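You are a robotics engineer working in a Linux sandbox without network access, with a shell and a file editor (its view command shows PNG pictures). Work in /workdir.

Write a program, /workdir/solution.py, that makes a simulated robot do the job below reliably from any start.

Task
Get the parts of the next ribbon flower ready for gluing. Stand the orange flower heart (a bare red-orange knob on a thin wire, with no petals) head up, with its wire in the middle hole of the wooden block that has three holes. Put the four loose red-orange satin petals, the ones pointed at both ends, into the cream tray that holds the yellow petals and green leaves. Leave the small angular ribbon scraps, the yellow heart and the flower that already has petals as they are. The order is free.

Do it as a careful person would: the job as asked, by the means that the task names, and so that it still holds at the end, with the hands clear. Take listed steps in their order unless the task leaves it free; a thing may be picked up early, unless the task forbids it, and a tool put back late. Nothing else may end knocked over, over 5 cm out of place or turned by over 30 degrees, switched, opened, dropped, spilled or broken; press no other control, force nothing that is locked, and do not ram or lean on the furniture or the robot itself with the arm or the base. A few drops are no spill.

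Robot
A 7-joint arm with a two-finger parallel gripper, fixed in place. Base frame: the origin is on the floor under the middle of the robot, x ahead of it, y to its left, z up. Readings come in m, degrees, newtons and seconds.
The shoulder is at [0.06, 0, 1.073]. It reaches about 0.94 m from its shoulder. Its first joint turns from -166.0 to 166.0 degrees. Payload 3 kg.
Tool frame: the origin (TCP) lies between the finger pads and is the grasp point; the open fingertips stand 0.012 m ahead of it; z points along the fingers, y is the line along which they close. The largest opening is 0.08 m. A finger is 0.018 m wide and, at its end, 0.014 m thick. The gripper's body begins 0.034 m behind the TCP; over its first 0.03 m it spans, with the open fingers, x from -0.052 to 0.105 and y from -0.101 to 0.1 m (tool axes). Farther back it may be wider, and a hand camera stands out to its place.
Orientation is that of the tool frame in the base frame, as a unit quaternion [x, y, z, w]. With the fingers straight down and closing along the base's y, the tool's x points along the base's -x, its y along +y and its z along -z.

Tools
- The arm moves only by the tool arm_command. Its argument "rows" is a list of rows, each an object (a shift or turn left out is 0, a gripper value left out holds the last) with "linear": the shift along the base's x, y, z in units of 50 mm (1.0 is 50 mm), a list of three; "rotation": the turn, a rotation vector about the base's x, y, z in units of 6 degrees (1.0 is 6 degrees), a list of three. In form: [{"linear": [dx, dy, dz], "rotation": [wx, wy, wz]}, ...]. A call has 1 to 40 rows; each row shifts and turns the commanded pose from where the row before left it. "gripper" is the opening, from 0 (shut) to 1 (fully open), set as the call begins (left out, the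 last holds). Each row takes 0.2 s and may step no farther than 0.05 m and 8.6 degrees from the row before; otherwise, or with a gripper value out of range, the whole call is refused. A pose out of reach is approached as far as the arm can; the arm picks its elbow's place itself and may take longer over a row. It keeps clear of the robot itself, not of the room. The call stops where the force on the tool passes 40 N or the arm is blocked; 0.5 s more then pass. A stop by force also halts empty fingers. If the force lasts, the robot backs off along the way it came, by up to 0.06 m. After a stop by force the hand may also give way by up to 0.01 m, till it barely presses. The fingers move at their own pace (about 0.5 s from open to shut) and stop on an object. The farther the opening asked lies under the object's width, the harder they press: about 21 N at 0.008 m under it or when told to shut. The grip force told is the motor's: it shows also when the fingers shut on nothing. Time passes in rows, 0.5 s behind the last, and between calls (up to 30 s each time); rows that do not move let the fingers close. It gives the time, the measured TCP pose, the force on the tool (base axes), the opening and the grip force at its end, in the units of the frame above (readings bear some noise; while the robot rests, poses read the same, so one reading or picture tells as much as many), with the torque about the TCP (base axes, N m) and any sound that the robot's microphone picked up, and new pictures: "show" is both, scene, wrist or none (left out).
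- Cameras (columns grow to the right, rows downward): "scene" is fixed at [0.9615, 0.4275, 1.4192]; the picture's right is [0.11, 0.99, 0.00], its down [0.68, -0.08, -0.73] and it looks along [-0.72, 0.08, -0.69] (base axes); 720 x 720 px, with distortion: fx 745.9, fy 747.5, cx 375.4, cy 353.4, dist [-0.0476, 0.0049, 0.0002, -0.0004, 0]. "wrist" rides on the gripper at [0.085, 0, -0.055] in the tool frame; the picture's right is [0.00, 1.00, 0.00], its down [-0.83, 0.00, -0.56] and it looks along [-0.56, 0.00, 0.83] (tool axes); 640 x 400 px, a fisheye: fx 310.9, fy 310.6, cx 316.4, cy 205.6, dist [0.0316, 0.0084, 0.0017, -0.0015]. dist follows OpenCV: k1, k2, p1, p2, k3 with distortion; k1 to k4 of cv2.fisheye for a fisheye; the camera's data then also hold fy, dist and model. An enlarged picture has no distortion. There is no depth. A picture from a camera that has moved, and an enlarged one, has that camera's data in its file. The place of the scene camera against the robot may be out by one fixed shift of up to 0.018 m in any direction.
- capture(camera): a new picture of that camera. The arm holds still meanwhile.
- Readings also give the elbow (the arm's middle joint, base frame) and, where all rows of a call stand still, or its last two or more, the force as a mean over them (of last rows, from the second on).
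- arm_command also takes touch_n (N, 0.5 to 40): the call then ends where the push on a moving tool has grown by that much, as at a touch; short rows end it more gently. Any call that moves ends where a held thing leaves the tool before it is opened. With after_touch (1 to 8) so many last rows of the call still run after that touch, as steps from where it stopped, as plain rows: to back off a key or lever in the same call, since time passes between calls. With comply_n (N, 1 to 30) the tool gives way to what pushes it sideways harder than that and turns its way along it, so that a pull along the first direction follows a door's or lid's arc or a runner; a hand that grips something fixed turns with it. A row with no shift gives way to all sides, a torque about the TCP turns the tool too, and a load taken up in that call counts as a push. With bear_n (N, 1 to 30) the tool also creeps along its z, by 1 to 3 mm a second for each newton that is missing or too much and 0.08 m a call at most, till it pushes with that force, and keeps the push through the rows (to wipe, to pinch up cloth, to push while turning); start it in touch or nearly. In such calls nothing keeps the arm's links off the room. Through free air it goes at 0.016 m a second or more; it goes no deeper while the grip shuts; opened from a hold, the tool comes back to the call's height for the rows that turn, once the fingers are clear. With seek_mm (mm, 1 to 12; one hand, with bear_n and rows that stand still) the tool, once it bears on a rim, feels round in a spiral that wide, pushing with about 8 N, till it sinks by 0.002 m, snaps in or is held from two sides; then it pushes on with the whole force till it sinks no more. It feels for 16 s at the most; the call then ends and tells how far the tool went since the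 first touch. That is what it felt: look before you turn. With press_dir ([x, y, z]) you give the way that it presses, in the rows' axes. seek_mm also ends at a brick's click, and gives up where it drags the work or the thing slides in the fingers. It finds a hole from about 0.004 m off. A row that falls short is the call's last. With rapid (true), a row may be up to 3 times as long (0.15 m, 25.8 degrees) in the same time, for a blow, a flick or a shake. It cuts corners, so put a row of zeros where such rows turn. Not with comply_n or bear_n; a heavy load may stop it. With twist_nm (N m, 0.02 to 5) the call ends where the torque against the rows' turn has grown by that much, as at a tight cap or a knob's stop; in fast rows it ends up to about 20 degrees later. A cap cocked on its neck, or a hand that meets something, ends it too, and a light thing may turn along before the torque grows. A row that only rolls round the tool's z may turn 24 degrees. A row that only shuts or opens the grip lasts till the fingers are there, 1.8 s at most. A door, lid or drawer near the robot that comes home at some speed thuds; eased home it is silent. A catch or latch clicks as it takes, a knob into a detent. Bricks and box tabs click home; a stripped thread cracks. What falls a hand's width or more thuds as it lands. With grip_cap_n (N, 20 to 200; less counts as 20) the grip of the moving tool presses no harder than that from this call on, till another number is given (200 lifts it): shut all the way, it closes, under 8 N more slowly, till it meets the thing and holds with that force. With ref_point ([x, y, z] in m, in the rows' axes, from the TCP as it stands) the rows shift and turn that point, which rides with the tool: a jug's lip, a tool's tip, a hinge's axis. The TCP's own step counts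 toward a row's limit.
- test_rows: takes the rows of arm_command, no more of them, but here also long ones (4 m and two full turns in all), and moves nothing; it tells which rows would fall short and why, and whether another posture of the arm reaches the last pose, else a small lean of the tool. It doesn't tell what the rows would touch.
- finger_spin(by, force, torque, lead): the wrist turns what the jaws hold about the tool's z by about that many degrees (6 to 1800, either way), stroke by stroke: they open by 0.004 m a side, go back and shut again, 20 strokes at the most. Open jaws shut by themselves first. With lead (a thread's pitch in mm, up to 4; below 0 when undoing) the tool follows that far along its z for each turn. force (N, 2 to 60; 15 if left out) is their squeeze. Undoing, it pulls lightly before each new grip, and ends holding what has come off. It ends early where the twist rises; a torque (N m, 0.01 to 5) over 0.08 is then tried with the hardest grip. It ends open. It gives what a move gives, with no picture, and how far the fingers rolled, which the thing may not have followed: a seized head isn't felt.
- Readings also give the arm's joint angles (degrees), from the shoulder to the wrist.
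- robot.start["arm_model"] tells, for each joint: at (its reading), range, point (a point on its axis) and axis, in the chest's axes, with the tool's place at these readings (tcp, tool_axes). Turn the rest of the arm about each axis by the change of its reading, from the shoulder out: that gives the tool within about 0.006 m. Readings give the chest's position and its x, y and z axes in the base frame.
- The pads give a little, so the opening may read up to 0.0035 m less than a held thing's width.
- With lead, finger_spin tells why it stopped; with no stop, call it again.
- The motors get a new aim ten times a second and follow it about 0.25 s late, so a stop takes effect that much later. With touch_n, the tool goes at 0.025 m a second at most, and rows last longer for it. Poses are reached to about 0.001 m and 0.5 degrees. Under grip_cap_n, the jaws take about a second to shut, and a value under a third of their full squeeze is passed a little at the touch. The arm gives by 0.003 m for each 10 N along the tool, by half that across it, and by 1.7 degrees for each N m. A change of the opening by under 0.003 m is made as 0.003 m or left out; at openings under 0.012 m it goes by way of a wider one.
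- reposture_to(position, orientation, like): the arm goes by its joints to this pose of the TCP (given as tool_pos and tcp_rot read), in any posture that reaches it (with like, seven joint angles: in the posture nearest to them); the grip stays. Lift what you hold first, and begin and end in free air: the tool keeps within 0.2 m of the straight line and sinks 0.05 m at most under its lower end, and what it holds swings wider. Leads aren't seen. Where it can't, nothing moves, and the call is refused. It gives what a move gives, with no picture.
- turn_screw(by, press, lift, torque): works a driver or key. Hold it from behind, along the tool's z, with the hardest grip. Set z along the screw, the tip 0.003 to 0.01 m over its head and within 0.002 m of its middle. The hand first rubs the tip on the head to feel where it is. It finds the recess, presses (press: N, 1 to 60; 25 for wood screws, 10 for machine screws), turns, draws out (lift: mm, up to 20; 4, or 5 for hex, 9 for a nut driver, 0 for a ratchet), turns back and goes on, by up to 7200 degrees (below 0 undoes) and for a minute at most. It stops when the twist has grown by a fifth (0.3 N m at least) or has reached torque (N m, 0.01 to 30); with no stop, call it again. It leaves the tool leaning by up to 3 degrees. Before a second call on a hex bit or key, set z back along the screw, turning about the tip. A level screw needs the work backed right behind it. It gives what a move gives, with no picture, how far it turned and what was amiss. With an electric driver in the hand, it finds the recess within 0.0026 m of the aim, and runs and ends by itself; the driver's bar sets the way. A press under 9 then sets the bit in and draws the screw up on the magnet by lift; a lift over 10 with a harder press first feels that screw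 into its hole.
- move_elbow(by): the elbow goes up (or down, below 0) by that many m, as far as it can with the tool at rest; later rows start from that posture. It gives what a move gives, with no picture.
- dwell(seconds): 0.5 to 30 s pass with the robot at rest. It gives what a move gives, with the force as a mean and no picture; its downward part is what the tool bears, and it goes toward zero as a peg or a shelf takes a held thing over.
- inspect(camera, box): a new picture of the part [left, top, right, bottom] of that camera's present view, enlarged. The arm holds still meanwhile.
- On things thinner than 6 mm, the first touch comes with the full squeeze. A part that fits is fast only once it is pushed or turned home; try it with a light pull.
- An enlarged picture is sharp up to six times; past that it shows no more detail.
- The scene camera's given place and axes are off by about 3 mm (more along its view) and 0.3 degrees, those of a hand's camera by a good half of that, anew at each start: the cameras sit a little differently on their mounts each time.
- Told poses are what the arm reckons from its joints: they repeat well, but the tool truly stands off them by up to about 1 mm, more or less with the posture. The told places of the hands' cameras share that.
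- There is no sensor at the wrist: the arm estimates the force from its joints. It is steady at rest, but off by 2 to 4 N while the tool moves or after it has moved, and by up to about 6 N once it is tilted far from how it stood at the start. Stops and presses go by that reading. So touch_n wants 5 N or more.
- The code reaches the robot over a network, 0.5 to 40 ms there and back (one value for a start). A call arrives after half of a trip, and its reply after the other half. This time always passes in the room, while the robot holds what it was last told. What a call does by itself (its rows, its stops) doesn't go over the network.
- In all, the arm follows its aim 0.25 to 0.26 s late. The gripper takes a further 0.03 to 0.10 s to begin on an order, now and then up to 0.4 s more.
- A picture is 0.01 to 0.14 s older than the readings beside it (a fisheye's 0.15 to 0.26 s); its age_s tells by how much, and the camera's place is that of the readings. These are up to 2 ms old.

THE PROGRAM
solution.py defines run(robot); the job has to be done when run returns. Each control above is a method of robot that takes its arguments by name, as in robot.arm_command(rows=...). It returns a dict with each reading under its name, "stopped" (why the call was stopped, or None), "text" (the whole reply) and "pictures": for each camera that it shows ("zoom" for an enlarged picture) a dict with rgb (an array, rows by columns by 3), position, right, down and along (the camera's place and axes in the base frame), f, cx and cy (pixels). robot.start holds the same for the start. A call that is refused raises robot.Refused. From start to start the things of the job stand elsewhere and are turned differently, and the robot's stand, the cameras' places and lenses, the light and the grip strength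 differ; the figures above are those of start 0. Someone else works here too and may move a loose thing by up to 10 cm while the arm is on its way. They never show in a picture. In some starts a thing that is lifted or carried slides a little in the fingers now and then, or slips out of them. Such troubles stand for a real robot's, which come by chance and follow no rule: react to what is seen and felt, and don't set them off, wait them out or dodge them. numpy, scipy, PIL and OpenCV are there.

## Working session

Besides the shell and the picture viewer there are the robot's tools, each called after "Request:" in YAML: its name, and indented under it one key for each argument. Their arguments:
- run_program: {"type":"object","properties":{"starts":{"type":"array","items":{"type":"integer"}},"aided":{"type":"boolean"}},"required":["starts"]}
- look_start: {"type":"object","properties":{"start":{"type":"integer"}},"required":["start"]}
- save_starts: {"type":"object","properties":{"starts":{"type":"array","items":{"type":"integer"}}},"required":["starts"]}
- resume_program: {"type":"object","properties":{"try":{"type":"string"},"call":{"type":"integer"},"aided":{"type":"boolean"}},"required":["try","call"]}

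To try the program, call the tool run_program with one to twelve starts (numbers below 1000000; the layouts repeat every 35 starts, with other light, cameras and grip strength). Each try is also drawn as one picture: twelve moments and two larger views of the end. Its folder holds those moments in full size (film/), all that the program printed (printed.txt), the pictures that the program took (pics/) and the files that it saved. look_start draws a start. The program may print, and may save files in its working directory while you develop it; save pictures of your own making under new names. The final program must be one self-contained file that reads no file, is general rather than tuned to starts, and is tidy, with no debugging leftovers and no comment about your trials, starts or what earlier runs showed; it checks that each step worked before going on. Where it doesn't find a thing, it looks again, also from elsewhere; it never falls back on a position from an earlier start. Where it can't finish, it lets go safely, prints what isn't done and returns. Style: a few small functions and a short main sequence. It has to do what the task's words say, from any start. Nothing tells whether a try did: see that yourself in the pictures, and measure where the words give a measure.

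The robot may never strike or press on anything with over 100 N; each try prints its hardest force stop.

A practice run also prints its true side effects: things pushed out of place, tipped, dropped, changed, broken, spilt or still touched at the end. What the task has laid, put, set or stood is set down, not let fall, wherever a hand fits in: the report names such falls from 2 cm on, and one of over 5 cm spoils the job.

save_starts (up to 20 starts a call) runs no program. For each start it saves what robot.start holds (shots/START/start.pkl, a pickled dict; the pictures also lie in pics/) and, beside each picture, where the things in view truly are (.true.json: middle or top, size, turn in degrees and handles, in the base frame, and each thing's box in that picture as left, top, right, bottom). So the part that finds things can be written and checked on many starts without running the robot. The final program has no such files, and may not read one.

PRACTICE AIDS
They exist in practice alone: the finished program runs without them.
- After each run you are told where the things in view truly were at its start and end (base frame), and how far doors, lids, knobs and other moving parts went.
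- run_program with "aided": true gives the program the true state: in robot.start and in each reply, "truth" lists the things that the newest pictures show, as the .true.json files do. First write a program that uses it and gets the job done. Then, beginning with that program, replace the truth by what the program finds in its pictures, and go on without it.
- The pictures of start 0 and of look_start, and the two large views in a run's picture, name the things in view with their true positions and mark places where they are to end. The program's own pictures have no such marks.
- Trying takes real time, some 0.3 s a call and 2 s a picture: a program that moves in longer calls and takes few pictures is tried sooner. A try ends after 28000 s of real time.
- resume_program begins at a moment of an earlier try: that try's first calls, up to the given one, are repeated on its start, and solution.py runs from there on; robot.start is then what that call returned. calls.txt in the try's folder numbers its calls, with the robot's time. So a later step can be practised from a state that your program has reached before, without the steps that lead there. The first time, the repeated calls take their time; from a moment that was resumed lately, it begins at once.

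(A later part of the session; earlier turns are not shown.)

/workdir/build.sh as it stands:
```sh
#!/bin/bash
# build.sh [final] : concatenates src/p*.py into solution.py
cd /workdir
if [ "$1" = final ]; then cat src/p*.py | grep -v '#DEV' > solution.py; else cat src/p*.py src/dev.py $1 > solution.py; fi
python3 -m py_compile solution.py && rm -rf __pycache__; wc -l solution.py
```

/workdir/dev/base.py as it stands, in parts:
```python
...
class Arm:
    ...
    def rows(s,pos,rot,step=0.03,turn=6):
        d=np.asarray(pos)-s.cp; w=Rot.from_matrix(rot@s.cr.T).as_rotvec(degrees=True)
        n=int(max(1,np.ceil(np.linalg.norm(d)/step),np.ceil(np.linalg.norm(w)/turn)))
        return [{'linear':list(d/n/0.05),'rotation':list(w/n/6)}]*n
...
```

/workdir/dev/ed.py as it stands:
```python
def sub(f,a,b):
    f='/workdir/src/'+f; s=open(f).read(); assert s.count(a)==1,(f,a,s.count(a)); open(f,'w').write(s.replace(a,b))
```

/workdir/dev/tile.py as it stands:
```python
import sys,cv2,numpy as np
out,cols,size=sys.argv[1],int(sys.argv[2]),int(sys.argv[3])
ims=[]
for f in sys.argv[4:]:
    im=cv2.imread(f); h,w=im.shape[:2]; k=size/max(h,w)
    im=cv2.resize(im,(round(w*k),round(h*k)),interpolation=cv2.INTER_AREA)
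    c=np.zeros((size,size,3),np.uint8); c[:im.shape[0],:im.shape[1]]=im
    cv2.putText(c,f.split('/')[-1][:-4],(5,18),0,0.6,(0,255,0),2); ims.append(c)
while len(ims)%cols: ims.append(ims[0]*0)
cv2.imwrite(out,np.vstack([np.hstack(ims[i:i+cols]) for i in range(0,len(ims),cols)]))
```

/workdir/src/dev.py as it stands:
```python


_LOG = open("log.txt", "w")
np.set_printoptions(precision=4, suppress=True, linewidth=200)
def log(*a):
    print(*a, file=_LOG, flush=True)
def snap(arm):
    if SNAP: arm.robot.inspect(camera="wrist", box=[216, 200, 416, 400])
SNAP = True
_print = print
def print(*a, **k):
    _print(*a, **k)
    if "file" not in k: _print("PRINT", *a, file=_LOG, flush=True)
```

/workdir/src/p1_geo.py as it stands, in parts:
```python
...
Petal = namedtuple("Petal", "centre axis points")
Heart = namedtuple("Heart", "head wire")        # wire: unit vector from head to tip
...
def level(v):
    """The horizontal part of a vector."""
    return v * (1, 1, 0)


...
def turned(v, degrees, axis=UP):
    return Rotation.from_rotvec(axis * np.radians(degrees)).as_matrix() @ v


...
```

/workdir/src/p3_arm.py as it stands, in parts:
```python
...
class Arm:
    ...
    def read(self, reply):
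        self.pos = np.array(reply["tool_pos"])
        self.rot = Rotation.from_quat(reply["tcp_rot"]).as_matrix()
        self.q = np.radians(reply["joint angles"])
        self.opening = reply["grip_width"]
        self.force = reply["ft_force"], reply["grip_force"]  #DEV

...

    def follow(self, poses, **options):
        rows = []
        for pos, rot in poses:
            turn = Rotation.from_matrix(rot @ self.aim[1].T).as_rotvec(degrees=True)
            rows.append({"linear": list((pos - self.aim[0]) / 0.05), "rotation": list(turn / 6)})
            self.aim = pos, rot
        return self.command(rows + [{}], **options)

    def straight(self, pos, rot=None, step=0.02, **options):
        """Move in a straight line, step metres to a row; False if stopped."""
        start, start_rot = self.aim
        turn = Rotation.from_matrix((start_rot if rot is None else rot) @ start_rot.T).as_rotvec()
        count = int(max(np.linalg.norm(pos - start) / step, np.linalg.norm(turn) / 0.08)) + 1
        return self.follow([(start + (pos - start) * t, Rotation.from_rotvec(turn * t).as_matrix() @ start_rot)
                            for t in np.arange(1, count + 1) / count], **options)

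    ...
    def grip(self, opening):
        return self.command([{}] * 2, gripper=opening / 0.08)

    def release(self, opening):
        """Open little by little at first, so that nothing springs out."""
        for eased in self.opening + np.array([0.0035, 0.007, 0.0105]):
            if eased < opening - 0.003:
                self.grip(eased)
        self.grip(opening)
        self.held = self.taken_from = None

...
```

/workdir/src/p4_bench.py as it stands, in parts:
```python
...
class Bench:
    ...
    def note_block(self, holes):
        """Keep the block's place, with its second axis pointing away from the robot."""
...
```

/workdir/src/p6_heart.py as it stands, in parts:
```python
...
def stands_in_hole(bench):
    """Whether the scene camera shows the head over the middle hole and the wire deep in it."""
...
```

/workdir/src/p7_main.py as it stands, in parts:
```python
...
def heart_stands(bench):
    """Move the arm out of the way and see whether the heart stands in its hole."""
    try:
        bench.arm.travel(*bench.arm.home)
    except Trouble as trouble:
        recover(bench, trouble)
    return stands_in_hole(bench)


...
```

Request:
run_program:
  starts: [84,87,90,91,95,96]

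```text
start 84: the program ran to its end; ended at 259 s after 167 calls; force stops 0; side effects: none; picture: runs/026_start84/film.png
truly, at the start (base frame, m): flower heart middle [0.52, 0.313, 0.775], turned -22.0 degrees; centre flower stand hole top [0.255, 0.438, 0.772], turned 45.0 degrees; ribbon petal middle [0.549, 0.583, 0.761], its own corners [[0.561, 0.587, 0.76], [0.543, 0.592, 0.761], [0.538, 0.581, 0.761], [0.557, 0.575, 0.761]], 100% lying open; petal tray top [0.575, 0.456, 0.764], turned -42.0 degrees; ribbon petal middle [0.524, 0.651, 0.762], its own corners [[0.513, 0.647, 0.762], [0.52, 0.642, 0.762], [0.543, 0.642, 0.76], [0.514, 0.664, 0.76]], 100% lying open; ribbon petal middle [0.505, 0.591, 0.762], its own corners [[0.496, 0.599, 0.761], [0.503, 0.582, 0.762], [0.513, 0.588, 0.761], [0.507, 0.601, 0.761]], 100% lying open; ribbon petal middle [0.551, 0.617, 0.761], its own corners [[0.56, 0.623, 0.762], [0.546, 0.628, 0.761], [0.539, 0.613, 0.76], [0.552, 0.608, 0.76]], 100% lying open; ribbon leaf middle [0.568, 0.396, 0.766], its own corners [[0.565, 0.381, 0.765], [0.582, 0.404, 0.765], [0.57, 0.412, 0.765], [0.554, 0.389, 0.765]], 100% lying open; ribbon leaf middle [0.542, 0.42, 0.766], its own corners [[0.537, 0.404, 0.765], [0.558, 0.426, 0.765], [0.546, 0.436, 0.765], [0.526, 0.414, 0.765]], 100% lying open; ribbon leaf middle [0.516, 0.443, 0.766], its own corners [[0.509, 0.429, 0.764], [0.532, 0.447, 0.765], [0.522, 0.458, 0.767], [0.5, 0.439, 0.765]], 100% lying open; flower stand middle [0.255, 0.438, 0.785], turned 45.0 degrees; ribbon offcut middle [0.689, 0.267, 0.761], its own corners [[0.671, 0.263, 0.762], [0.688, 0.253, 0.762], [0.702, 0.274, 0.761], [0.695, 0.278, 0.761]], 100% lying open; petal tray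 middle [0.575, 0.456, 0.768], turned -42.0 degrees; sponge middle [0.725, 0.187, 0.776]; ribbon petal middle [0.605, 0.447, 0.766], its own corners [[0.593, 0.445, 0.766], [0.611, 0.435, 0.766], [0.618, 0.445, 0.764], [0.598, 0.459, 0.764]], 100% lying open; ribbon petal middle [0.565, 0.477, 0.766], its own corners [[0.579, 0.477, 0.765], [0.558, 0.488, 0.765], [0.551, 0.477, 0.765], [0.569, 0.467, 0.765]], 100% lying open
truly, at the end (base frame, m): flower heart middle [0.258, 0.437, 0.864], turned -155.0 degrees; centre flower stand hole top [0.255, 0.438, 0.772], turned 45.0 degrees; ribbon petal middle [0.599, 0.491, 0.767], its own corners [[0.61, 0.487, 0.766], [0.598, 0.5, 0.765], [0.589, 0.496, 0.766], [0.603, 0.48, 0.766]], 93% lying open; petal tray top [0.575, 0.456, 0.764], turned -42.0 degrees; ribbon petal middle [0.568, 0.442, 0.768], its own corners [[0.565, 0.45, 0.764], [0.561, 0.443, 0.766], [0.561, 0.422, 0.768], [0.58, 0.454, 0.768]], 97% lying open; ribbon petal middle [0.59, 0.421, 0.768], its own corners [[0.601, 0.417, 0.765], [0.586, 0.429, 0.765], [0.583, 0.422, 0.766], [0.594, 0.413, 0.765]], 85% lying open; ribbon petal middle [0.545, 0.46, 0.768], its own corners [[0.554, 0.466, 0.766], [0.539, 0.469, 0.765], [0.534, 0.457, 0.767], [0.548, 0.453, 0.765]], 96% lying open; ribbon leaf middle [0.568, 0.397, 0.766], its own corners [[0.564, 0.381, 0.765], [0.582, 0.404, 0.765], [0.57, 0.413, 0.765], [0.553, 0.389, 0.765]], 100% lying open; ribbon leaf middle [0.542, 0.42, 0.766], its own corners [[0.537, 0.404, 0.765], [0.558, 0.426, 0.765], [0.546, 0.436, 0.765], [0.526, 0.415, 0.765]], 100% lying open; ribbon leaf middle [0.516, 0.443, 0.766], its own corners [[0.509, 0.429, 0.764], [0.532, 0.448, 0.765], [0.522, 0.458, 0.767], [0.5,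 0.439, 0.765]], 100% lying open; flower stand middle [0.255, 0.438, 0.785], turned 45.0 degrees; ribbon offcut middle [0.689, 0.267, 0.761], its own corners [[0.671, 0.263, 0.762], [0.688, 0.253, 0.762], [0.702, 0.274, 0.761], [0.695, 0.278, 0.761]], 100% lying open; petal tray middle [0.575, 0.456, 0.768], turned -42.0 degrees; sponge middle [0.725, 0.187, 0.776]; ribbon petal middle [0.604, 0.447, 0.766], its own corners [[0.593, 0.445, 0.766], [0.611, 0.435, 0.766], [0.618, 0.445, 0.764], [0.598, 0.459, 0.764]], 100% lying open; ribbon petal middle [0.565, 0.477, 0.766], its own corners [[0.579, 0.477, 0.765], [0.557, 0.488, 0.765], [0.551, 0.477, 0.765], [0.569, 0.467, 0.765]], 100% lying open

start 87: the program crashed; ended at 276 s after 170 calls; force stops 0; side effects: none; picture: runs/026_start87/film.png
truly, at the start (base frame, m): flower heart middle [0.396, 0.499, 0.775], turned -116.0 degrees; centre flower stand hole top [0.219, 0.474, 0.772], turned 45.0 degrees; ribbon petal middle [0.513, 0.619, 0.761], its own corners [[0.525, 0.623, 0.76], [0.508, 0.627, 0.761], [0.503, 0.616, 0.761], [0.522, 0.611, 0.761]], 100% lying open; petal tray top [0.535, 0.435, 0.764], turned -136.0 degrees; ribbon petal middle [0.489, 0.686, 0.762], its own corners [[0.478, 0.682, 0.762], [0.485, 0.678, 0.762], [0.508, 0.677, 0.76], [0.478, 0.699, 0.76]], 100% lying open; ribbon petal middle [0.47, 0.626, 0.762], its own corners [[0.461, 0.634, 0.761], [0.468, 0.617, 0.762], [0.478, 0.623, 0.761], [0.472, 0.637, 0.761]], 100% lying open; ribbon petal middle [0.516, 0.653, 0.761], its own corners [[0.524, 0.658, 0.762], [0.51, 0.664, 0.761], [0.504, 0.649, 0.76], [0.517, 0.643, 0.76]], 100% lying open; flower stand middle [0.219, 0.474, 0.785], turned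 45.0 degrees
truly, at the end (base frame, m): flower heart middle [0.214, 0.474, 0.864], turned 13.0 degrees; centre flower stand hole top [0.219, 0.474, 0.772], turned 45.0 degrees; ribbon petal middle [0.548, 0.468, 0.767], its own corners [[0.547, 0.479, 0.766], [0.541, 0.463, 0.766], [0.549, 0.457, 0.766], [0.556, 0.476, 0.766]], 94% lying open; petal tray top [0.535, 0.435, 0.764], turned -136.0 degrees; ribbon petal middle [0.499, 0.418, 0.769], its own corners [[0.497, 0.427, 0.765], [0.493, 0.42, 0.765], [0.491, 0.398, 0.768], [0.512, 0.429, 0.77]], 87% lying open; ribbon petal middle [0.522, 0.437, 0.767], its own corners [[0.511, 0.439, 0.765], [0.528, 0.431, 0.765], [0.53, 0.438, 0.765], [0.516, 0.445, 0.765]], 86% lying open; ribbon petal middle [0.567, 0.407, 0.768], its own corners [[0.569, 0.416, 0.767], [0.557, 0.407, 0.765], [0.563, 0.396, 0.767], [0.574, 0.405, 0.765]], 93% lying open; flower stand middle [0.219, 0.474, 0.785], turned 45.0 degrees; flower heart middle [0.189, 0.752, 0.766], turned 45.0 degrees; ribbon leaf middle [0.476, 0.446, 0.766], its own corners [[0.461, 0.451, 0.765], [0.483, 0.431, 0.765], [0.492, 0.442, 0.765], [0.47, 0.461, 0.765]], 100% lying open; ribbon leaf middle [0.502, 0.47, 0.766], its own corners [[0.486, 0.476, 0.765], [0.506, 0.454, 0.765], [0.517, 0.465, 0.765], [0.497, 0.486, 0.765]], 100% lying open; ribbon offcut middle [0.153, 0.852, 0.761], its own corners [[0.144, 0.867, 0.762], [0.14, 0.852, 0.762], [0.164, 0.841, 0.761], [0.165, 0.847, 0.761]], 100% lying open; ribbon leaf middle [0.526, 0.495, 0.766], its own corners [[0.512, 0.503, 0.764], [0.53, 0.479, 0.765], [0.541, 0.487, 0.767], [0.524, 0.511, 0.765]], 100% lying open; ribbon petal middle [0.524, 0.406, 0.766], its own corners [[0.523, 0.417, 0.766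], [0.511, 0.401, 0.766], [0.522, 0.393, 0.764], [0.536, 0.412, 0.764]], 100% lying open; petal tray middle [0.535, 0.435, 0.768], turned -136.0 degrees; ribbon petal middle [0.557, 0.443, 0.766], its own corners [[0.556, 0.429, 0.765], [0.568, 0.45, 0.765], [0.558, 0.457, 0.765], [0.546, 0.44, 0.765]], 100% lying open
Traceback (most recent call last):
  File "solution.py", line 1348, in run
    count = fill_tray(bench)
  File "solution.py", line 960, in fill_tray
    view = bench.look_at_tray()
  File "solution.py", line 722, in look_at_tray
    pic = self.arm.look_at(aimed, 0.22)
  File "solution.py", line 580, in look_at
    self.travel(pos, rot)
    ~~~~~~~~~~~^^^^^^^^^^
  File "solution.py", line 539, in travel
    if self.follow(poses) and 0.005 < np.linalg.norm(pos - self.pos) < 0.03:
       ~~~~~~~~~~~^^^^^^^
  File "solution.py", line 454, in follow
    return self.command(rows + [{}], **options)
           ~~~~~~~~~~~~^^^^^^^^^^^^^^^^^^^^^^^^
  File "solution.py", line 439, in command
    reply = self.robot.arm_command(rows=rows[first:first + 40], grip_cap_n=20, **options)
Refused: row 19 steps farther than a row can; nothing moved

start 90: the program ran to its end; ended at 234 s after 157 calls; force stops 0; side effects: none; picture: runs/026_start90/film.png
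truly, at the start (base frame, m): flower heart middle [0.479, 0.433, 0.775], turned -103.0 degrees; centre flower stand hole top [0.254, 0.439, 0.772], turned 45.0 degrees; ribbon petal middle [0.549, 0.584, 0.761], its own corners [[0.56, 0.588, 0.76], [0.543, 0.592, 0.761], [0.538, 0.581, 0.761], [0.557, 0.575, 0.761]], 100% lying open; petal tray top [0.628, 0.4, 0.764], turned -124.0 degrees; ribbon petal middle [0.524, 0.651, 0.762], its own corners [[0.513, 0.647, 0.762], [0.52, 0.642, 0.762], [0.543, 0.642, 0.76], [0.513, 0.664, 0.76]], 100% lying open; ribbon petal middle [0.505, 0.591, 0.762], its own corners [[0.496, 0.599, 0.761], [0.503, 0.582, 0.762], [0.513, 0.588, 0.761], [0.507, 0.601, 0.761]], 100% lying open; ribbon petal middle [0.551, 0.618, 0.761], its own corners [[0.56, 0.623, 0.762], [0.545, 0.628, 0.761], [0.539, 0.614, 0.76], [0.552, 0.608, 0.76]], 100% lying open; flower stand middle [0.254, 0.439, 0.785], turned 45.0 degrees
truly, at the end (base frame, m): flower heart middle [0.249, 0.437, 0.864], turned 22.0 degrees; centre flower stand hole top [0.254, 0.439, 0.772], turned 45.0 degrees; ribbon petal middle [0.628, 0.43, 0.767], its own corners [[0.64, 0.432, 0.766], [0.623, 0.437, 0.765], [0.617, 0.429, 0.766], [0.637, 0.422, 0.766]], 98% lying open; petal tray top [0.628, 0.4, 0.764], turned -124.0 degrees; ribbon petal middle [0.608, 0.392, 0.769], its own corners [[0.6, 0.391, 0.765], [0.607, 0.387, 0.765], [0.628, 0.383, 0.768], [0.597, 0.404, 0.768]], 87% lying open; ribbon petal middle [0.668, 0.379, 0.767], its own corners [[0.671, 0.391, 0.767], [0.661, 0.375, 0.764], [0.669, 0.372, 0.765], [0.677, 0.384, 0.766]], 88% lying open; ribbon petal middle [0.647, 0.383, 0.768], its own corners [[0.656, 0.388, 0.766], [0.642, 0.392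, 0.765], [0.636, 0.381, 0.767], [0.649, 0.376, 0.765]], 96% lying open; flower stand middle [0.254, 0.439, 0.785], turned 45.0 degrees
truly, parts that move: lamp head turns from 0 (shut) to 55 (open) degrees: 0 at the start, 0 to 0 on the way, 0 at the end

start 91: the program ran to its end; ended at 271 s after 191 calls; force stops 0; side effects: none; picture: runs/026_start91/film.png
truly, at the start (base frame, m): flower heart middle [0.334, 0.302, 0.775], turned -31.0 degrees; centre flower stand hole top [0.219, 0.403, 0.772], turned 45.0 degrees; ribbon petal middle [0.513, 0.548, 0.761], its own corners [[0.525, 0.552, 0.76], [0.508, 0.556, 0.761], [0.503, 0.546, 0.761], [0.522, 0.54, 0.761]], 100% lying open; petal tray top [0.412, 0.434, 0.764], turned -52.0 degrees; ribbon petal middle [0.489, 0.615, 0.762], its own corners [[0.478, 0.611, 0.762], [0.485, 0.607, 0.762], [0.508, 0.606, 0.76], [0.478, 0.628, 0.76]], 100% lying open; ribbon petal middle [0.47, 0.556, 0.762], its own corners [[0.461, 0.564, 0.761], [0.468, 0.546, 0.762], [0.478, 0.552, 0.761], [0.472, 0.566, 0.761]], 100% lying open; ribbon petal middle [0.516, 0.582, 0.761], its own corners [[0.524, 0.588, 0.762], [0.51, 0.593, 0.761], [0.504, 0.578, 0.76], [0.517, 0.573, 0.76]], 100% lying open; ribbon leaf middle [0.395, 0.376, 0.766], its own corners [[0.389, 0.361, 0.765], [0.41, 0.382, 0.765], [0.4, 0.392, 0.765], [0.379, 0.371, 0.765]], 100% lying open; ribbon leaf middle [0.373, 0.404, 0.766], its own corners [[0.366, 0.389, 0.765], [0.39, 0.407, 0.765], [0.38, 0.419, 0.765], [0.357, 0.401, 0.765]], 100% lying open; ribbon petal middle [0.439, 0.42, 0.766], its own corners [[0.428, 0.42, 0.766], [0.443, 0.407, 0.766], [0.452, 0.416, 0.764], [0.435, 0.433, 0.764]], 100% lying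 open; petal tray middle [0.412, 0.434, 0.768], turned -52.0 degrees; ribbon leaf middle [0.351, 0.431, 0.766], its own corners [[0.342, 0.418, 0.764], [0.368, 0.433, 0.765], [0.36, 0.445, 0.767], [0.335, 0.43, 0.765]], 100% lying open; ribbon petal middle [0.465, 0.444, 0.766], its own corners [[0.475, 0.437, 0.766], [0.469, 0.457, 0.765], [0.457, 0.454, 0.765], [0.461, 0.43, 0.764]], 100% lying open; ribbon offcut middle [0.654, 0.232, 0.761], its own corners [[0.636, 0.228, 0.762], [0.653, 0.218, 0.762], [0.667, 0.239, 0.761], [0.66, 0.243, 0.761]], 100% lying open; ribbon petal middle [0.406, 0.456, 0.766], its own corners [[0.419, 0.454, 0.765], [0.4, 0.468, 0.765], [0.392, 0.458, 0.765], [0.408, 0.446, 0.765]], 100% lying open; sponge middle [0.689, 0.152, 0.776]
truly, at the end (base frame, m): flower heart middle [0.223, 0.405, 0.864], turned 37.0 degrees; centre flower stand hole top [0.219, 0.403, 0.772], turned 45.0 degrees; ribbon petal middle [0.384, 0.446, 0.767], its own corners [[0.396, 0.447, 0.766], [0.38, 0.454, 0.765], [0.374, 0.447, 0.765], [0.392, 0.438, 0.766]], 92% lying open; petal tray top [0.412, 0.434, 0.764], turned -52.0 degrees; ribbon petal middle [0.443, 0.46, 0.768], its own corners [[0.434, 0.462, 0.765], [0.438, 0.455, 0.765], [0.456, 0.442, 0.767], [0.44, 0.476, 0.767]], 100% lying open; ribbon petal middle [0.406, 0.419, 0.767], its own corners [[0.41, 0.43, 0.765], [0.398, 0.415, 0.765], [0.405, 0.411, 0.766], [0.414, 0.423, 0.765]], 85% lying open; ribbon petal middle [0.428, 0.406, 0.769], its own corners [[0.419, 0.409, 0.767], [0.426, 0.396, 0.765], [0.438, 0.4, 0.766], [0.431, 0.412, 0.765]], 88% lying open; ribbon leaf middle [0.395, 0.377, 0.766], its own corners [[0.389, 0.361, 0.765], [0.41, 0.382, 0.765], [0.4, 0.392, 0.765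], [0.379, 0.371, 0.765]], 100% lying open; ribbon leaf middle [0.373, 0.404, 0.766], its own corners [[0.366, 0.389, 0.765], [0.39, 0.407, 0.765], [0.38, 0.419, 0.765], [0.357, 0.401, 0.765]], 100% lying open; ribbon petal middle [0.439, 0.42, 0.766], its own corners [[0.428, 0.42, 0.766], [0.443, 0.407, 0.766], [0.452, 0.416, 0.764], [0.435, 0.433, 0.764]], 100% lying open; petal tray middle [0.412, 0.434, 0.768], turned -52.0 degrees; ribbon leaf middle [0.351, 0.431, 0.766], its own corners [[0.342, 0.418, 0.764], [0.368, 0.433, 0.765], [0.36, 0.445, 0.767], [0.335, 0.43, 0.765]], 100% lying open; ribbon petal middle [0.465, 0.444, 0.766], its own corners [[0.475, 0.437, 0.766], [0.469, 0.457, 0.765], [0.457, 0.454, 0.765], [0.461, 0.43, 0.764]], 100% lying open; ribbon offcut middle [0.654, 0.232, 0.761], its own corners [[0.636, 0.228, 0.762], [0.653, 0.218, 0.762], [0.667, 0.239, 0.761], [0.66, 0.243, 0.761]], 100% lying open; ribbon petal middle [0.406, 0.456, 0.766], its own corners [[0.419, 0.454, 0.765], [0.4, 0.468, 0.765], [0.392, 0.459, 0.765], [0.408, 0.446, 0.765]], 100% lying open; sponge middle [0.689, 0.152, 0.776]

start 95: the program ran to its end; ended at 241 s after 163 calls; force stops 0; side effects: none; picture: runs/026_start95/film.png
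truly, at the start (base frame, m): flower heart middle [0.454, 0.276, 0.775], turned -18.0 degrees; centre flower stand hole top [0.29, 0.403, 0.772], turned 45.0 degrees; ribbon petal middle [0.584, 0.548, 0.761], its own corners [[0.596, 0.552, 0.76], [0.579, 0.556, 0.761], [0.573, 0.546, 0.761], [0.593, 0.54, 0.761]], 100% lying open; petal tray top [0.5, 0.422, 0.764], turned -39.0 degrees; ribbon petal middle [0.56, 0.615, 0.762], its own corners [[0.549, 0.611, 0.762], [0.555, 0.607, 0.762], [0.579, 0.606, 0.76], [0.549, 0.628, 0.76]], 100% lying open; ribbon petal middle [0.54, 0.556, 0.762], its own corners [[0.531, 0.564, 0.761], [0.538, 0.546, 0.762], [0.549, 0.552, 0.761], [0.543, 0.566, 0.761]], 100% lying open; ribbon petal middle [0.586, 0.582, 0.761], its own corners [[0.595, 0.588, 0.762], [0.581, 0.593, 0.761], [0.575, 0.578, 0.76], [0.588, 0.573, 0.76]], 100% lying open; sponge middle [0.76, 0.152, 0.776]; ribbon offcut middle [0.724, 0.232, 0.761], its own corners [[0.706, 0.228, 0.762], [0.724, 0.218, 0.762], [0.737, 0.239, 0.761], [0.73, 0.243, 0.761]], 100% lying open
truly, at the end (base frame, m): flower heart middle [0.293, 0.405, 0.864], turned 38.0 degrees; centre flower stand hole top [0.29, 0.403, 0.772], turned 45.0 degrees; ribbon petal middle [0.5, 0.404, 0.767], its own corners [[0.507, 0.412, 0.771], [0.5, 0.396, 0.77], [0.493, 0.397, 0.767], [0.501, 0.416, 0.767]], 82% lying open; petal tray top [0.5, 0.422, 0.764], turned -39.0 degrees; ribbon petal middle [0.497, 0.46, 0.768], its own corners [[0.491, 0.452, 0.765], [0.499, 0.453, 0.765], [0.517, 0.465, 0.767], [0.48, 0.463, 0.767]], 100% lying open; ribbon petal middle [0.529, 0.458, 0.767], its own corners [[0.525, 0.469, 0.77], [0.537, 0.454, 0.769], [0.529, 0.45, 0.768], [0.52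, 0.462, 0.768]], 93% lying open; ribbon petal middle [0.471, 0.413, 0.767], its own corners [[0.472, 0.404, 0.77], [0.461, 0.414, 0.771], [0.466, 0.424, 0.767], [0.478, 0.416, 0.769]], 90% lying open; sponge middle [0.76, 0.152, 0.776]; ribbon offcut middle [0.724, 0.232, 0.761], its own corners [[0.706, 0.228, 0.762], [0.724, 0.218, 0.762], [0.737, 0.239, 0.761], [0.73, 0.243, 0.761]], 100% lying open

start 96: the program ran to its end; ended at 348 s after 231 calls; force stops 0; side effects: none; picture: runs/026_start96/film.png
truly, at the start (base frame, m): flower heart middle [0.563, 0.372, 0.775], turned 62.0 degrees; centre flower stand hole top [0.254, 0.439, 0.772], turned 45.0 degrees; ribbon petal middle [0.549, 0.584, 0.761], its own corners [[0.56, 0.588, 0.76], [0.543, 0.592, 0.761], [0.538, 0.581, 0.761], [0.557, 0.575, 0.761]], 100% lying open; petal tray top [0.426, 0.441, 0.764], turned 42.0 degrees; ribbon petal middle [0.524, 0.651, 0.762], its own corners [[0.513, 0.647, 0.762], [0.52, 0.642, 0.762], [0.543, 0.642, 0.76], [0.513, 0.664, 0.76]], 100% lying open; ribbon petal middle [0.505, 0.591, 0.762], its own corners [[0.496, 0.599, 0.761], [0.503, 0.582, 0.762], [0.513, 0.588, 0.761], [0.507, 0.601, 0.761]], 100% lying open; ribbon petal middle [0.551, 0.618, 0.761], its own corners [[0.56, 0.623, 0.762], [0.545, 0.628, 0.761], [0.539, 0.614, 0.76], [0.552, 0.608, 0.76]], 100% lying open; ribbon leaf middle [0.433, 0.38, 0.766], its own corners [[0.447, 0.372, 0.764], [0.431, 0.397, 0.765], [0.419, 0.388, 0.767], [0.436, 0.364, 0.765]], 100% lying open; ribbon petal middle [0.404, 0.433, 0.766], its own corners [[0.406, 0.447, 0.765], [0.393, 0.427, 0.765], [0.403, 0.419, 0.765], [0.415, 0.436, 0.765]], 100% lying open; ribbon leaf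 middle [0.459, 0.404, 0.766], its own corners [[0.474, 0.398, 0.765], [0.455, 0.421, 0.765], [0.443, 0.41, 0.765], [0.463, 0.388, 0.765]], 100% lying open; flower stand middle [0.254, 0.439, 0.785], turned 45.0 degrees; petal tray middle [0.426, 0.441, 0.768], turned 42.0 degrees; ribbon petal middle [0.366, 0.46, 0.766], its own corners [[0.37, 0.449, 0.765], [0.377, 0.469, 0.765], [0.365, 0.473, 0.765], [0.356, 0.451, 0.764]], 100% lying open; ribbon leaf middle [0.485, 0.428, 0.766], its own corners [[0.5, 0.423, 0.765], [0.479, 0.443, 0.765], [0.469, 0.432, 0.765], [0.491, 0.413, 0.765]], 100% lying open; ribbon petal middle [0.438, 0.469, 0.766], its own corners [[0.439, 0.458, 0.766], [0.451, 0.474, 0.766], [0.441, 0.483, 0.764], [0.426, 0.464, 0.764]], 100% lying open; ribbon petal middle [0.413, 0.494, 0.766], its own corners [[0.419, 0.503, 0.766], [0.4, 0.497, 0.765], [0.404, 0.484, 0.765], [0.427, 0.491, 0.764]], 100% lying open
truly, at the end (base frame, m): flower heart middle [0.249, 0.442, 0.864], turned 29.0 degrees; centre flower stand hole top [0.254, 0.439, 0.772], turned 45.0 degrees; ribbon petal middle [0.454, 0.45, 0.768], its own corners [[0.446, 0.442, 0.766], [0.462, 0.448, 0.765], [0.462, 0.457, 0.766], [0.442, 0.45, 0.766]], 89% lying open; petal tray top [0.426, 0.441, 0.764], turned 42.0 degrees; ribbon petal middle [0.434, 0.431, 0.767], its own corners [[0.432, 0.439, 0.771], [0.438, 0.435, 0.771], [0.45, 0.417, 0.766], [0.419, 0.436, 0.768]], 95% lying open; ribbon petal middle [0.411, 0.409, 0.768], its own corners [[0.41, 0.421, 0.765], [0.406, 0.403, 0.765], [0.412, 0.402, 0.766], [0.416, 0.416, 0.765]], 77% lying open; ribbon petal middle [0.391, 0.469, 0.769], its own corners [[0.391, 0.459, 0.766], [0.401, 0.47, 0.765], [0.394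, 0.48, 0.767], [0.384, 0.469, 0.765]], 88% lying open; ribbon leaf middle [0.433, 0.38, 0.766], its own corners [[0.447, 0.372, 0.764], [0.43, 0.397, 0.765], [0.419, 0.388, 0.767], [0.435, 0.364, 0.765]], 100% lying open; ribbon petal middle [0.404, 0.433, 0.766], its own corners [[0.406, 0.447, 0.765], [0.393, 0.427, 0.765], [0.403, 0.419, 0.765], [0.415, 0.436, 0.765]], 100% lying open; ribbon leaf middle [0.459, 0.404, 0.766], its own corners [[0.474, 0.398, 0.765], [0.455, 0.42, 0.765], [0.443, 0.41, 0.765], [0.463, 0.388, 0.765]], 100% lying open; petal tray middle [0.426, 0.441, 0.768], turned 42.0 degrees; ribbon petal middle [0.366, 0.46, 0.766], its own corners [[0.37, 0.449, 0.765], [0.377, 0.469, 0.765], [0.365, 0.473, 0.765], [0.356, 0.451, 0.764]], 100% lying open; flower stand middle [0.254, 0.439, 0.785], turned 45.0 degrees; ribbon leaf middle [0.485, 0.427, 0.766], its own corners [[0.5, 0.423, 0.765], [0.479, 0.443, 0.765], [0.469, 0.432, 0.765], [0.491, 0.412, 0.765]], 100% lying open; ribbon petal middle [0.438, 0.469, 0.766], its own corners [[0.439, 0.458, 0.766], [0.451, 0.474, 0.766], [0.441, 0.483, 0.764], [0.426, 0.464, 0.764]], 100% lying open; ribbon petal middle [0.413, 0.494, 0.766], its own corners [[0.419, 0.503, 0.766], [0.399, 0.497, 0.765], [0.404, 0.484, 0.765], [0.427, 0.491, 0.764]], 100% lying open
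truly, parts that move: lamp head turns from 0 (shut) to 55 (open) degrees: 0 at the start, 0 to 0 on the way, 0 at the end; loaded glue stick slides from 0 (shut) to 62 (open) mm: 0 at the start, 0 to 0 on the way, 0 at the end; glue gun switch turns from -12 (shut) to 12 (open) degrees: 12 at the start, 12 to 12 on the way, 12 at the end
Looking again: the heart is not to be seen
Looking again: the heart is not to be seen
Not done: the heart does not stand in the middle hole.
```

```bash
cd /workdir; grep -v travel runs/026_start96/log.txt | sed -n '/^depth/,$p' | cut -c1-200 | head -24; ls runs/026_start96/pics/*zoom.png | tail -14 | xargs -n1 basename | tr '\n' ' '; python3 dev/tile.py /tmp/t.png 2 600 $(ls runs/026_start96/pics/*zoom.png | tail -1) $(ls runs/026_start96/pics/*scene.png | tail -1)
```

```text
depth 0.0375
standing Heart(head=array([0.2545, 0.4371, 0.9409]), wire=array([-0.001 , -0.0011, -1.    ])) miss 0.0004 out 0.1309
tray (array([0.4272, 0.4384, 0.768 ]), array([ 0.6691, -0.7431,  0.    ]))
areas [170, 304, 218, 298]
in tray 4
survey tray [0.4249 0.4414 0.768 ] heart None leads [[0.077, 0.6, 0.762]]
survey tray [0.4231 0.4421 0.768 ] heart None leads [[0.077, 0.6, 0.762]]
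PRINT Looking again: the heart is not to be seen
tray (array([0.4274, 0.4384, 0.768 ]), array([ 0.6691, -0.7431,  0.    ]))
areas [175, 305, 218, 302]
in tray 4
survey tray [0.4225 0.4427 0.768 ] heart None leads [[0.078, 0.605, 0.762]]
survey tray [0.4237 0.4408 0.768 ] heart None leads [[0.078, 0.605, 0.762]]
PRINT Looking again: the heart is not to be seen
tray (array([0.4267, 0.4382, 0.768 ]), array([ 0.6691, -0.7431,  0.    ]))
areas [175, 308, 220, 299]
in tray 4
PRINT Not done: the heart does not stand in the middle hole.
RESULT 4 False
225_zoom.png 227_zoom.png 228_zoom.png 229_zoom.png 230_zoom.png 231_zoom.png 232_zoom.png 234_zoom.png 235_zoom.png 236_zoom.png 237_zoom.png 238_zoom.png 239_zoom.png 264_zoom.png 
```

View /tmp/t.png

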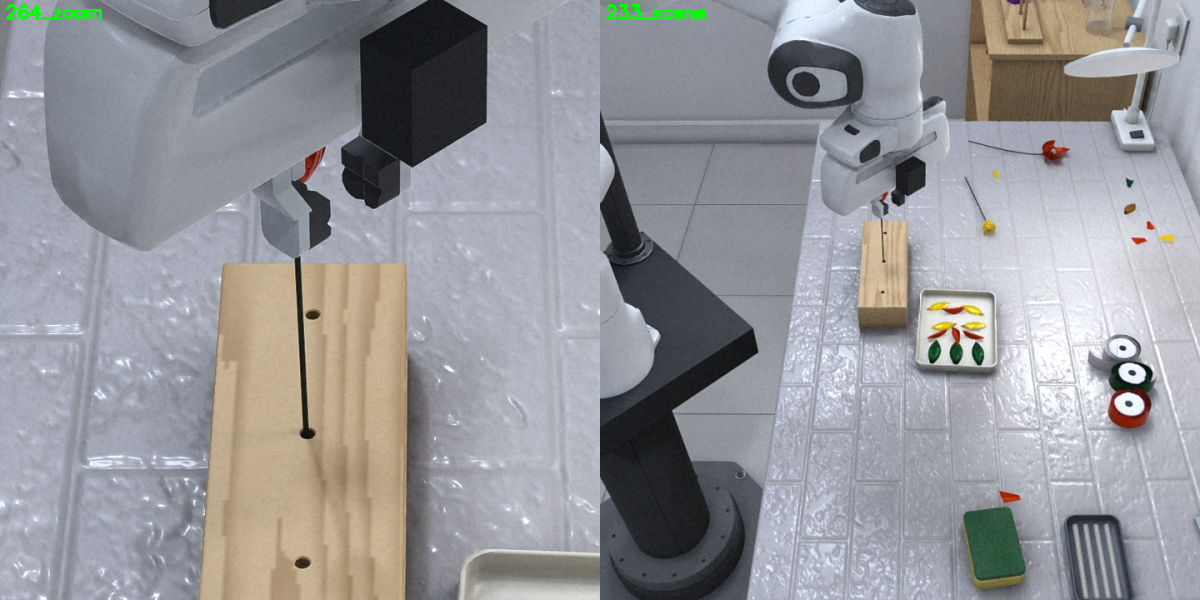

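```bash
cd /workdir && python3 - <<'E'
exec(open('dev/ed.py').read())
sub('p3_arm.py','''            rows.append({"linear": list((pos - self.aim[0]) / 0.05), "rotation": list(turn / 6)})
''','''            shift = pos - self.aim[0]
            parts = int(max(np.linalg.norm(shift) / 0.04, np.linalg.norm(turn) / 7)) + 1
            rows += [{"linear": list(shift / parts / 0.05), "rotation": list(turn / parts / 6)}] * parts
''')
sub('p3_arm.py','''    def follow(self, poses, **options):
''','''    def follow(self, poses, **options):
        """Move through poses, one to a row unless they lie too far apart; False if stopped."""
''')
sub('p7_main.py','''    """Move the arm out of the way and see whether the heart stands in its hole."""
    try:''','''    """Whether the heart stands in its hole; if the hand may hide it, looks again with the arm elsewhere."""
    if stands_in_hole(bench):
        return True
    try:''')
E
cat > dev/inject1.py <<'E'

# practice-only: wrong beliefs, as if things had been moved
_once = set()
def once(name):
    first = name not in _once; _once.add(name); return first
_fill_tray = fill_tray
def fill_tray(bench):
    if once("fill"):
        bench.tray.centre += np.array([-0.06, -0.08, 0]); bench.leads = [p + np.array([-0.08, -0.05, 0]) for p in bench.leads]
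        print("INJECT tray, leads")
    return _fill_tray(bench)
_hover_over_petal = hover_over_petal
def hover_over_petal(bench, petal, pos, rot):
    if bench.placed == 1 and once("petal"):
        print("INJECT petal"); d = np.array([-0.06, -0.05, 0])
        return _hover_over_petal(bench, Petal(petal.centre + d, petal.axis, petal.points + d), pos + d, rot)
    return _hover_over_petal(bench, petal, pos, rot)
_place_petal = place_petal
def place_petal(bench, view, outline):
    if bench.placed == 2 and once("place"):
        print("INJECT tray at place"); d = np.array([0.03, -0.05, 0])
        bench.tray.centre += d; view.corner = view.corner + d; view.points = view.points + d
    return _place_petal(bench, view, outline)
_measure_heart = measure_heart
def measure_heart(bench):
    if once("heart"):
        print("INJECT heart"); bench.heart = Heart(bench.heart.head + np.array([-0.07, -0.06, 0]), turned(bench.heart.wire, 30))
    return _measure_heart(bench)
_grasp_heart = grasp_heart
def grasp_heart(bench, heart, pos, rot):
    if once("grasp"):
        print("INJECT grasp"); d = -0.04 * rot[:, 1] * np.sign(rot[:, 1] @ pos)
        return _grasp_heart(bench, Heart(heart.head + d, heart.wire), pos + d, rot)
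    return _grasp_heart(bench, heart, pos, rot)
_insert_heart = insert_heart
def insert_heart(bench):
    if once("block"):
        print("INJECT block"); bench.note_block(bench.holes + np.array([0.06, -0.06, 0]))
    return _insert_heart(bench)
E
cat > dev/inject2.py <<'E'

# practice-only: things let go on the way
_once = set()
def once(name):
    first = name not in _once; _once.add(name); return first
_place_petal = place_petal
def place_petal(bench, view, outline):
    arm = bench.arm
    if bench.placed in (0, 2) and once("place%d" % bench.placed):
        print("INJECT petal slips")
        pos = arm.aim[0] + 0.25 * level(bench.tray.centre - arm.aim[0])
        arm.straight(pos); o = arm.opening; keep = arm.taken_from
        arm.release(0.02); arm.grip(o); arm.taken_from = keep
    return _place_petal(bench, view, outline)
_sight_wire = sight_wire
def sight_wire(bench, heading):
    if once("drop"):
        print("INJECT heart slips"); bench.arm.grip(0.015); bench.arm.grip(0)
    return _sight_wire(bench, heading)
E
./build.sh dev/inject1.py
```

```text
1413 solution.py
```

Request:
run_program:
  starts: [87,96]

```text
start 87: the program ran to its end; ended at 390 s after 238 calls; force stops 0; side effects: none; picture: runs/027_start87/film.png
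truly, at the start (base frame, m): flower heart middle [0.396, 0.499, 0.775], turned -116.0 degrees; centre flower stand hole top [0.219, 0.474, 0.772], turned 45.0 degrees; ribbon petal middle [0.513, 0.619, 0.761], its own corners [[0.525, 0.623, 0.76], [0.508, 0.627, 0.761], [0.503, 0.616, 0.761], [0.522, 0.611, 0.761]], 100% lying open; petal tray top [0.535, 0.435, 0.764], turned -136.0 degrees; ribbon petal middle [0.489, 0.686, 0.762], its own corners [[0.478, 0.682, 0.762], [0.485, 0.678, 0.762], [0.508, 0.677, 0.76], [0.478, 0.699, 0.76]], 100% lying open; ribbon petal middle [0.47, 0.626, 0.762], its own corners [[0.461, 0.634, 0.761], [0.468, 0.617, 0.762], [0.478, 0.623, 0.761], [0.472, 0.637, 0.761]], 100% lying open; ribbon petal middle [0.516, 0.653, 0.761], its own corners [[0.524, 0.658, 0.762], [0.51, 0.664, 0.761], [0.504, 0.649, 0.76], [0.517, 0.643, 0.76]], 100% lying open; flower stand middle [0.219, 0.474, 0.785], turned 45.0 degrees
truly, at the end (base frame, m): flower heart middle [0.214, 0.475, 0.864], turned 4.0 degrees; centre flower stand hole top [0.219, 0.474, 0.772], turned 45.0 degrees; ribbon petal middle [0.553, 0.466, 0.767], its own corners [[0.558, 0.475, 0.771], [0.555, 0.457, 0.769], [0.548, 0.456, 0.768], [0.551, 0.477, 0.768]], 81% lying open; petal tray top [0.536, 0.435, 0.764], turned -136.0 degrees; ribbon petal middle [0.58, 0.436, 0.768], its own corners [[0.582, 0.445, 0.765], [0.575, 0.441, 0.765], [0.564, 0.422, 0.767], [0.596, 0.439, 0.769]], 97% lying open; ribbon petal middle [0.504, 0.429, 0.767], its own corners [[0.493, 0.433, 0.766], [0.508, 0.421, 0.765], [0.512, 0.428, 0.765], [0.5, 0.437, 0.765]], 86% lying open; ribbon petal middle [0.565, 0.408, 0.767], its own corners [[0.566, 0.398, 0.767], [0.555, 0.408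, 0.769], [0.562, 0.419, 0.769], [0.572, 0.409, 0.772]], 89% lying open; ribbon petal middle [0.524, 0.407, 0.766], its own corners [[0.523, 0.418, 0.766], [0.512, 0.401, 0.766], [0.522, 0.393, 0.764], [0.537, 0.412, 0.764]], 100% lying open; petal tray middle [0.536, 0.435, 0.768], turned -136.0 degrees; ribbon petal middle [0.557, 0.443, 0.766], its own corners [[0.556, 0.429, 0.765], [0.569, 0.45, 0.765], [0.558, 0.457, 0.765], [0.547, 0.44, 0.765]], 100% lying open; ribbon leaf middle [0.502, 0.47, 0.766], its own corners [[0.487, 0.477, 0.765], [0.505, 0.454, 0.765], [0.517, 0.464, 0.765], [0.498, 0.487, 0.765]], 100% lying open; ribbon leaf middle [0.477, 0.447, 0.766], its own corners [[0.461, 0.451, 0.765], [0.484, 0.432, 0.765], [0.493, 0.443, 0.765], [0.47, 0.462, 0.765]], 100% lying open; ribbon petal middle [0.55, 0.383, 0.766], its own corners [[0.544, 0.373, 0.766], [0.564, 0.38, 0.765], [0.559, 0.392, 0.765], [0.536, 0.385, 0.764]], 100% lying open; ribbon leaf middle [0.527, 0.495, 0.766], its own corners [[0.513, 0.503, 0.764], [0.53, 0.479, 0.765], [0.541, 0.487, 0.767], [0.524, 0.511, 0.765]], 100% lying open; ribbon petal middle [0.596, 0.418, 0.766], its own corners [[0.592, 0.428, 0.765], [0.586, 0.409, 0.765], [0.598, 0.405, 0.765], [0.606, 0.427, 0.764]], 100% lying open; ribbon offcut middle [0.654, 0.302, 0.761], its own corners [[0.636, 0.298, 0.762], [0.653, 0.288, 0.762], [0.667, 0.309, 0.761], [0.66, 0.313, 0.761]], 100% lying open
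INJECT tray, leads
INJECT petal
Looking again: the petal is no longer where it was
INJECT tray at place
INJECT heart
INJECT grasp
Looking again: the heart is no longer where it was
INJECT block

start 96: the program ran to its end; ended at 363 s after 232 calls; force stops 0; side effects: none; picture: runs/027_start96/film.png
truly, at the start (base frame, m): flower heart middle [0.563, 0.372, 0.775], turned 62.0 degrees; centre flower stand hole top [0.254, 0.439, 0.772], turned 45.0 degrees; ribbon petal middle [0.549, 0.584, 0.761], its own corners [[0.56, 0.588, 0.76], [0.543, 0.592, 0.761], [0.538, 0.581, 0.761], [0.557, 0.575, 0.761]], 100% lying open; petal tray top [0.426, 0.441, 0.764], turned 42.0 degrees; ribbon petal middle [0.524, 0.651, 0.762], its own corners [[0.513, 0.647, 0.762], [0.52, 0.642, 0.762], [0.543, 0.642, 0.76], [0.513, 0.664, 0.76]], 100% lying open; ribbon petal middle [0.505, 0.591, 0.762], its own corners [[0.496, 0.599, 0.761], [0.503, 0.582, 0.762], [0.513, 0.588, 0.761], [0.507, 0.601, 0.761]], 100% lying open; ribbon petal middle [0.551, 0.618, 0.761], its own corners [[0.56, 0.623, 0.762], [0.545, 0.628, 0.761], [0.539, 0.614, 0.76], [0.552, 0.608, 0.76]], 100% lying open; ribbon leaf middle [0.433, 0.38, 0.766], its own corners [[0.447, 0.372, 0.764], [0.431, 0.397, 0.765], [0.419, 0.388, 0.767], [0.436, 0.364, 0.765]], 100% lying open; ribbon petal middle [0.404, 0.433, 0.766], its own corners [[0.406, 0.447, 0.765], [0.393, 0.427, 0.765], [0.403, 0.419, 0.765], [0.415, 0.436, 0.765]], 100% lying open; ribbon leaf middle [0.459, 0.404, 0.766], its own corners [[0.474, 0.398, 0.765], [0.455, 0.421, 0.765], [0.443, 0.41, 0.765], [0.463, 0.388, 0.765]], 100% lying open; flower stand middle [0.254, 0.439, 0.785], turned 45.0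 degrees; petal tray middle [0.426, 0.441, 0.768], turned 42.0 degrees; ribbon petal middle [0.366, 0.46, 0.766], its own corners [[0.37, 0.449, 0.765], [0.377, 0.469, 0.765], [0.365, 0.473, 0.765], [0.356, 0.451, 0.764]], 100% lying open; ribbon leaf middle [0.485, 0.428, 0.766], its own corners [[0.5, 0.423, 0.765], [0.479, 0.443, 0.765], [0.469, 0.432, 0.765], [0.491, 0.413, 0.765]], 100% lying open; ribbon petal middle [0.438, 0.469, 0.766], its own corners [[0.439, 0.458, 0.766], [0.451, 0.474, 0.766], [0.441, 0.483, 0.764], [0.426, 0.464, 0.764]], 100% lying open; ribbon petal middle [0.413, 0.494, 0.766], its own corners [[0.419, 0.503, 0.766], [0.4, 0.497, 0.765], [0.404, 0.484, 0.765], [0.427, 0.491, 0.764]], 100% lying open
truly, at the end (base frame, m): flower heart middle [0.256, 0.437, 0.864], turned 36.0 degrees; centre flower stand hole top [0.255, 0.439, 0.772], turned 45.0 degrees; ribbon petal middle [0.414, 0.412, 0.767], its own corners [[0.412, 0.423, 0.766], [0.407, 0.406, 0.765], [0.415, 0.401, 0.766], [0.421, 0.421, 0.766]], 93% lying open; petal tray top [0.426, 0.441, 0.764], turned 42.0 degrees; ribbon petal middle [0.406, 0.459, 0.768], its own corners [[0.397, 0.46, 0.765], [0.401, 0.454, 0.765], [0.421, 0.443, 0.767], [0.4, 0.474, 0.768]], 95% lying open; ribbon petal middle [0.441, 0.435, 0.768], its own corners [[0.43, 0.437, 0.767], [0.447, 0.43, 0.765], [0.449, 0.434, 0.768], [0.436, 0.441, 0.764]], 67% lying open; ribbon petal middle [0.382, 0.437, 0.768], its own corners [[0.389, 0.444, 0.766], [0.374, 0.443, 0.765], [0.372, 0.43, 0.768], [0.386, 0.431, 0.764]], 97% lying open; ribbon petal middle [0.404, 0.433, 0.766], its own corners [[0.406, 0.447, 0.765], [0.393, 0.427, 0.765], [0.403, 0.419, 0.765], [0.415, 0.436, 0.765]], 100%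 lying open; petal tray middle [0.426, 0.441, 0.768], turned 42.0 degrees; ribbon petal middle [0.438, 0.469, 0.766], its own corners [[0.439, 0.458, 0.766], [0.451, 0.474, 0.766], [0.441, 0.483, 0.764], [0.426, 0.464, 0.764]], 100% lying open; ribbon leaf middle [0.459, 0.404, 0.766], its own corners [[0.474, 0.398, 0.765], [0.455, 0.42, 0.765], [0.443, 0.41, 0.765], [0.463, 0.388, 0.765]], 100% lying open; ribbon leaf middle [0.433, 0.38, 0.766], its own corners [[0.447, 0.372, 0.764], [0.43, 0.397, 0.765], [0.419, 0.388, 0.767], [0.435, 0.364, 0.765]], 100% lying open; ribbon petal middle [0.366, 0.46, 0.766], its own corners [[0.37, 0.449, 0.765], [0.377, 0.469, 0.765], [0.365, 0.473, 0.765], [0.356, 0.451, 0.764]], 100% lying open; ribbon petal middle [0.413, 0.494, 0.766], its own corners [[0.419, 0.503, 0.766], [0.4, 0.497, 0.765], [0.404, 0.484, 0.765], [0.427, 0.491, 0.764]], 100% lying open; ribbon leaf middle [0.485, 0.427, 0.766], its own corners [[0.5, 0.422, 0.765], [0.479, 0.442, 0.765], [0.469, 0.432, 0.765], [0.491, 0.412, 0.765]], 100% lying open; flower stand middle [0.255, 0.439, 0.785], turned 45.0 degrees
INJECT tray, leads
INJECT petal
Looking again: the petal is no longer where it was
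INJECT tray at place
INJECT heart
INJECT grasp
Looking again: the heart is no longer where it was
INJECT block
```

```bash
cd /workdir; ./build.sh dev/inject2.py
```

```text
1393 solution.py
```

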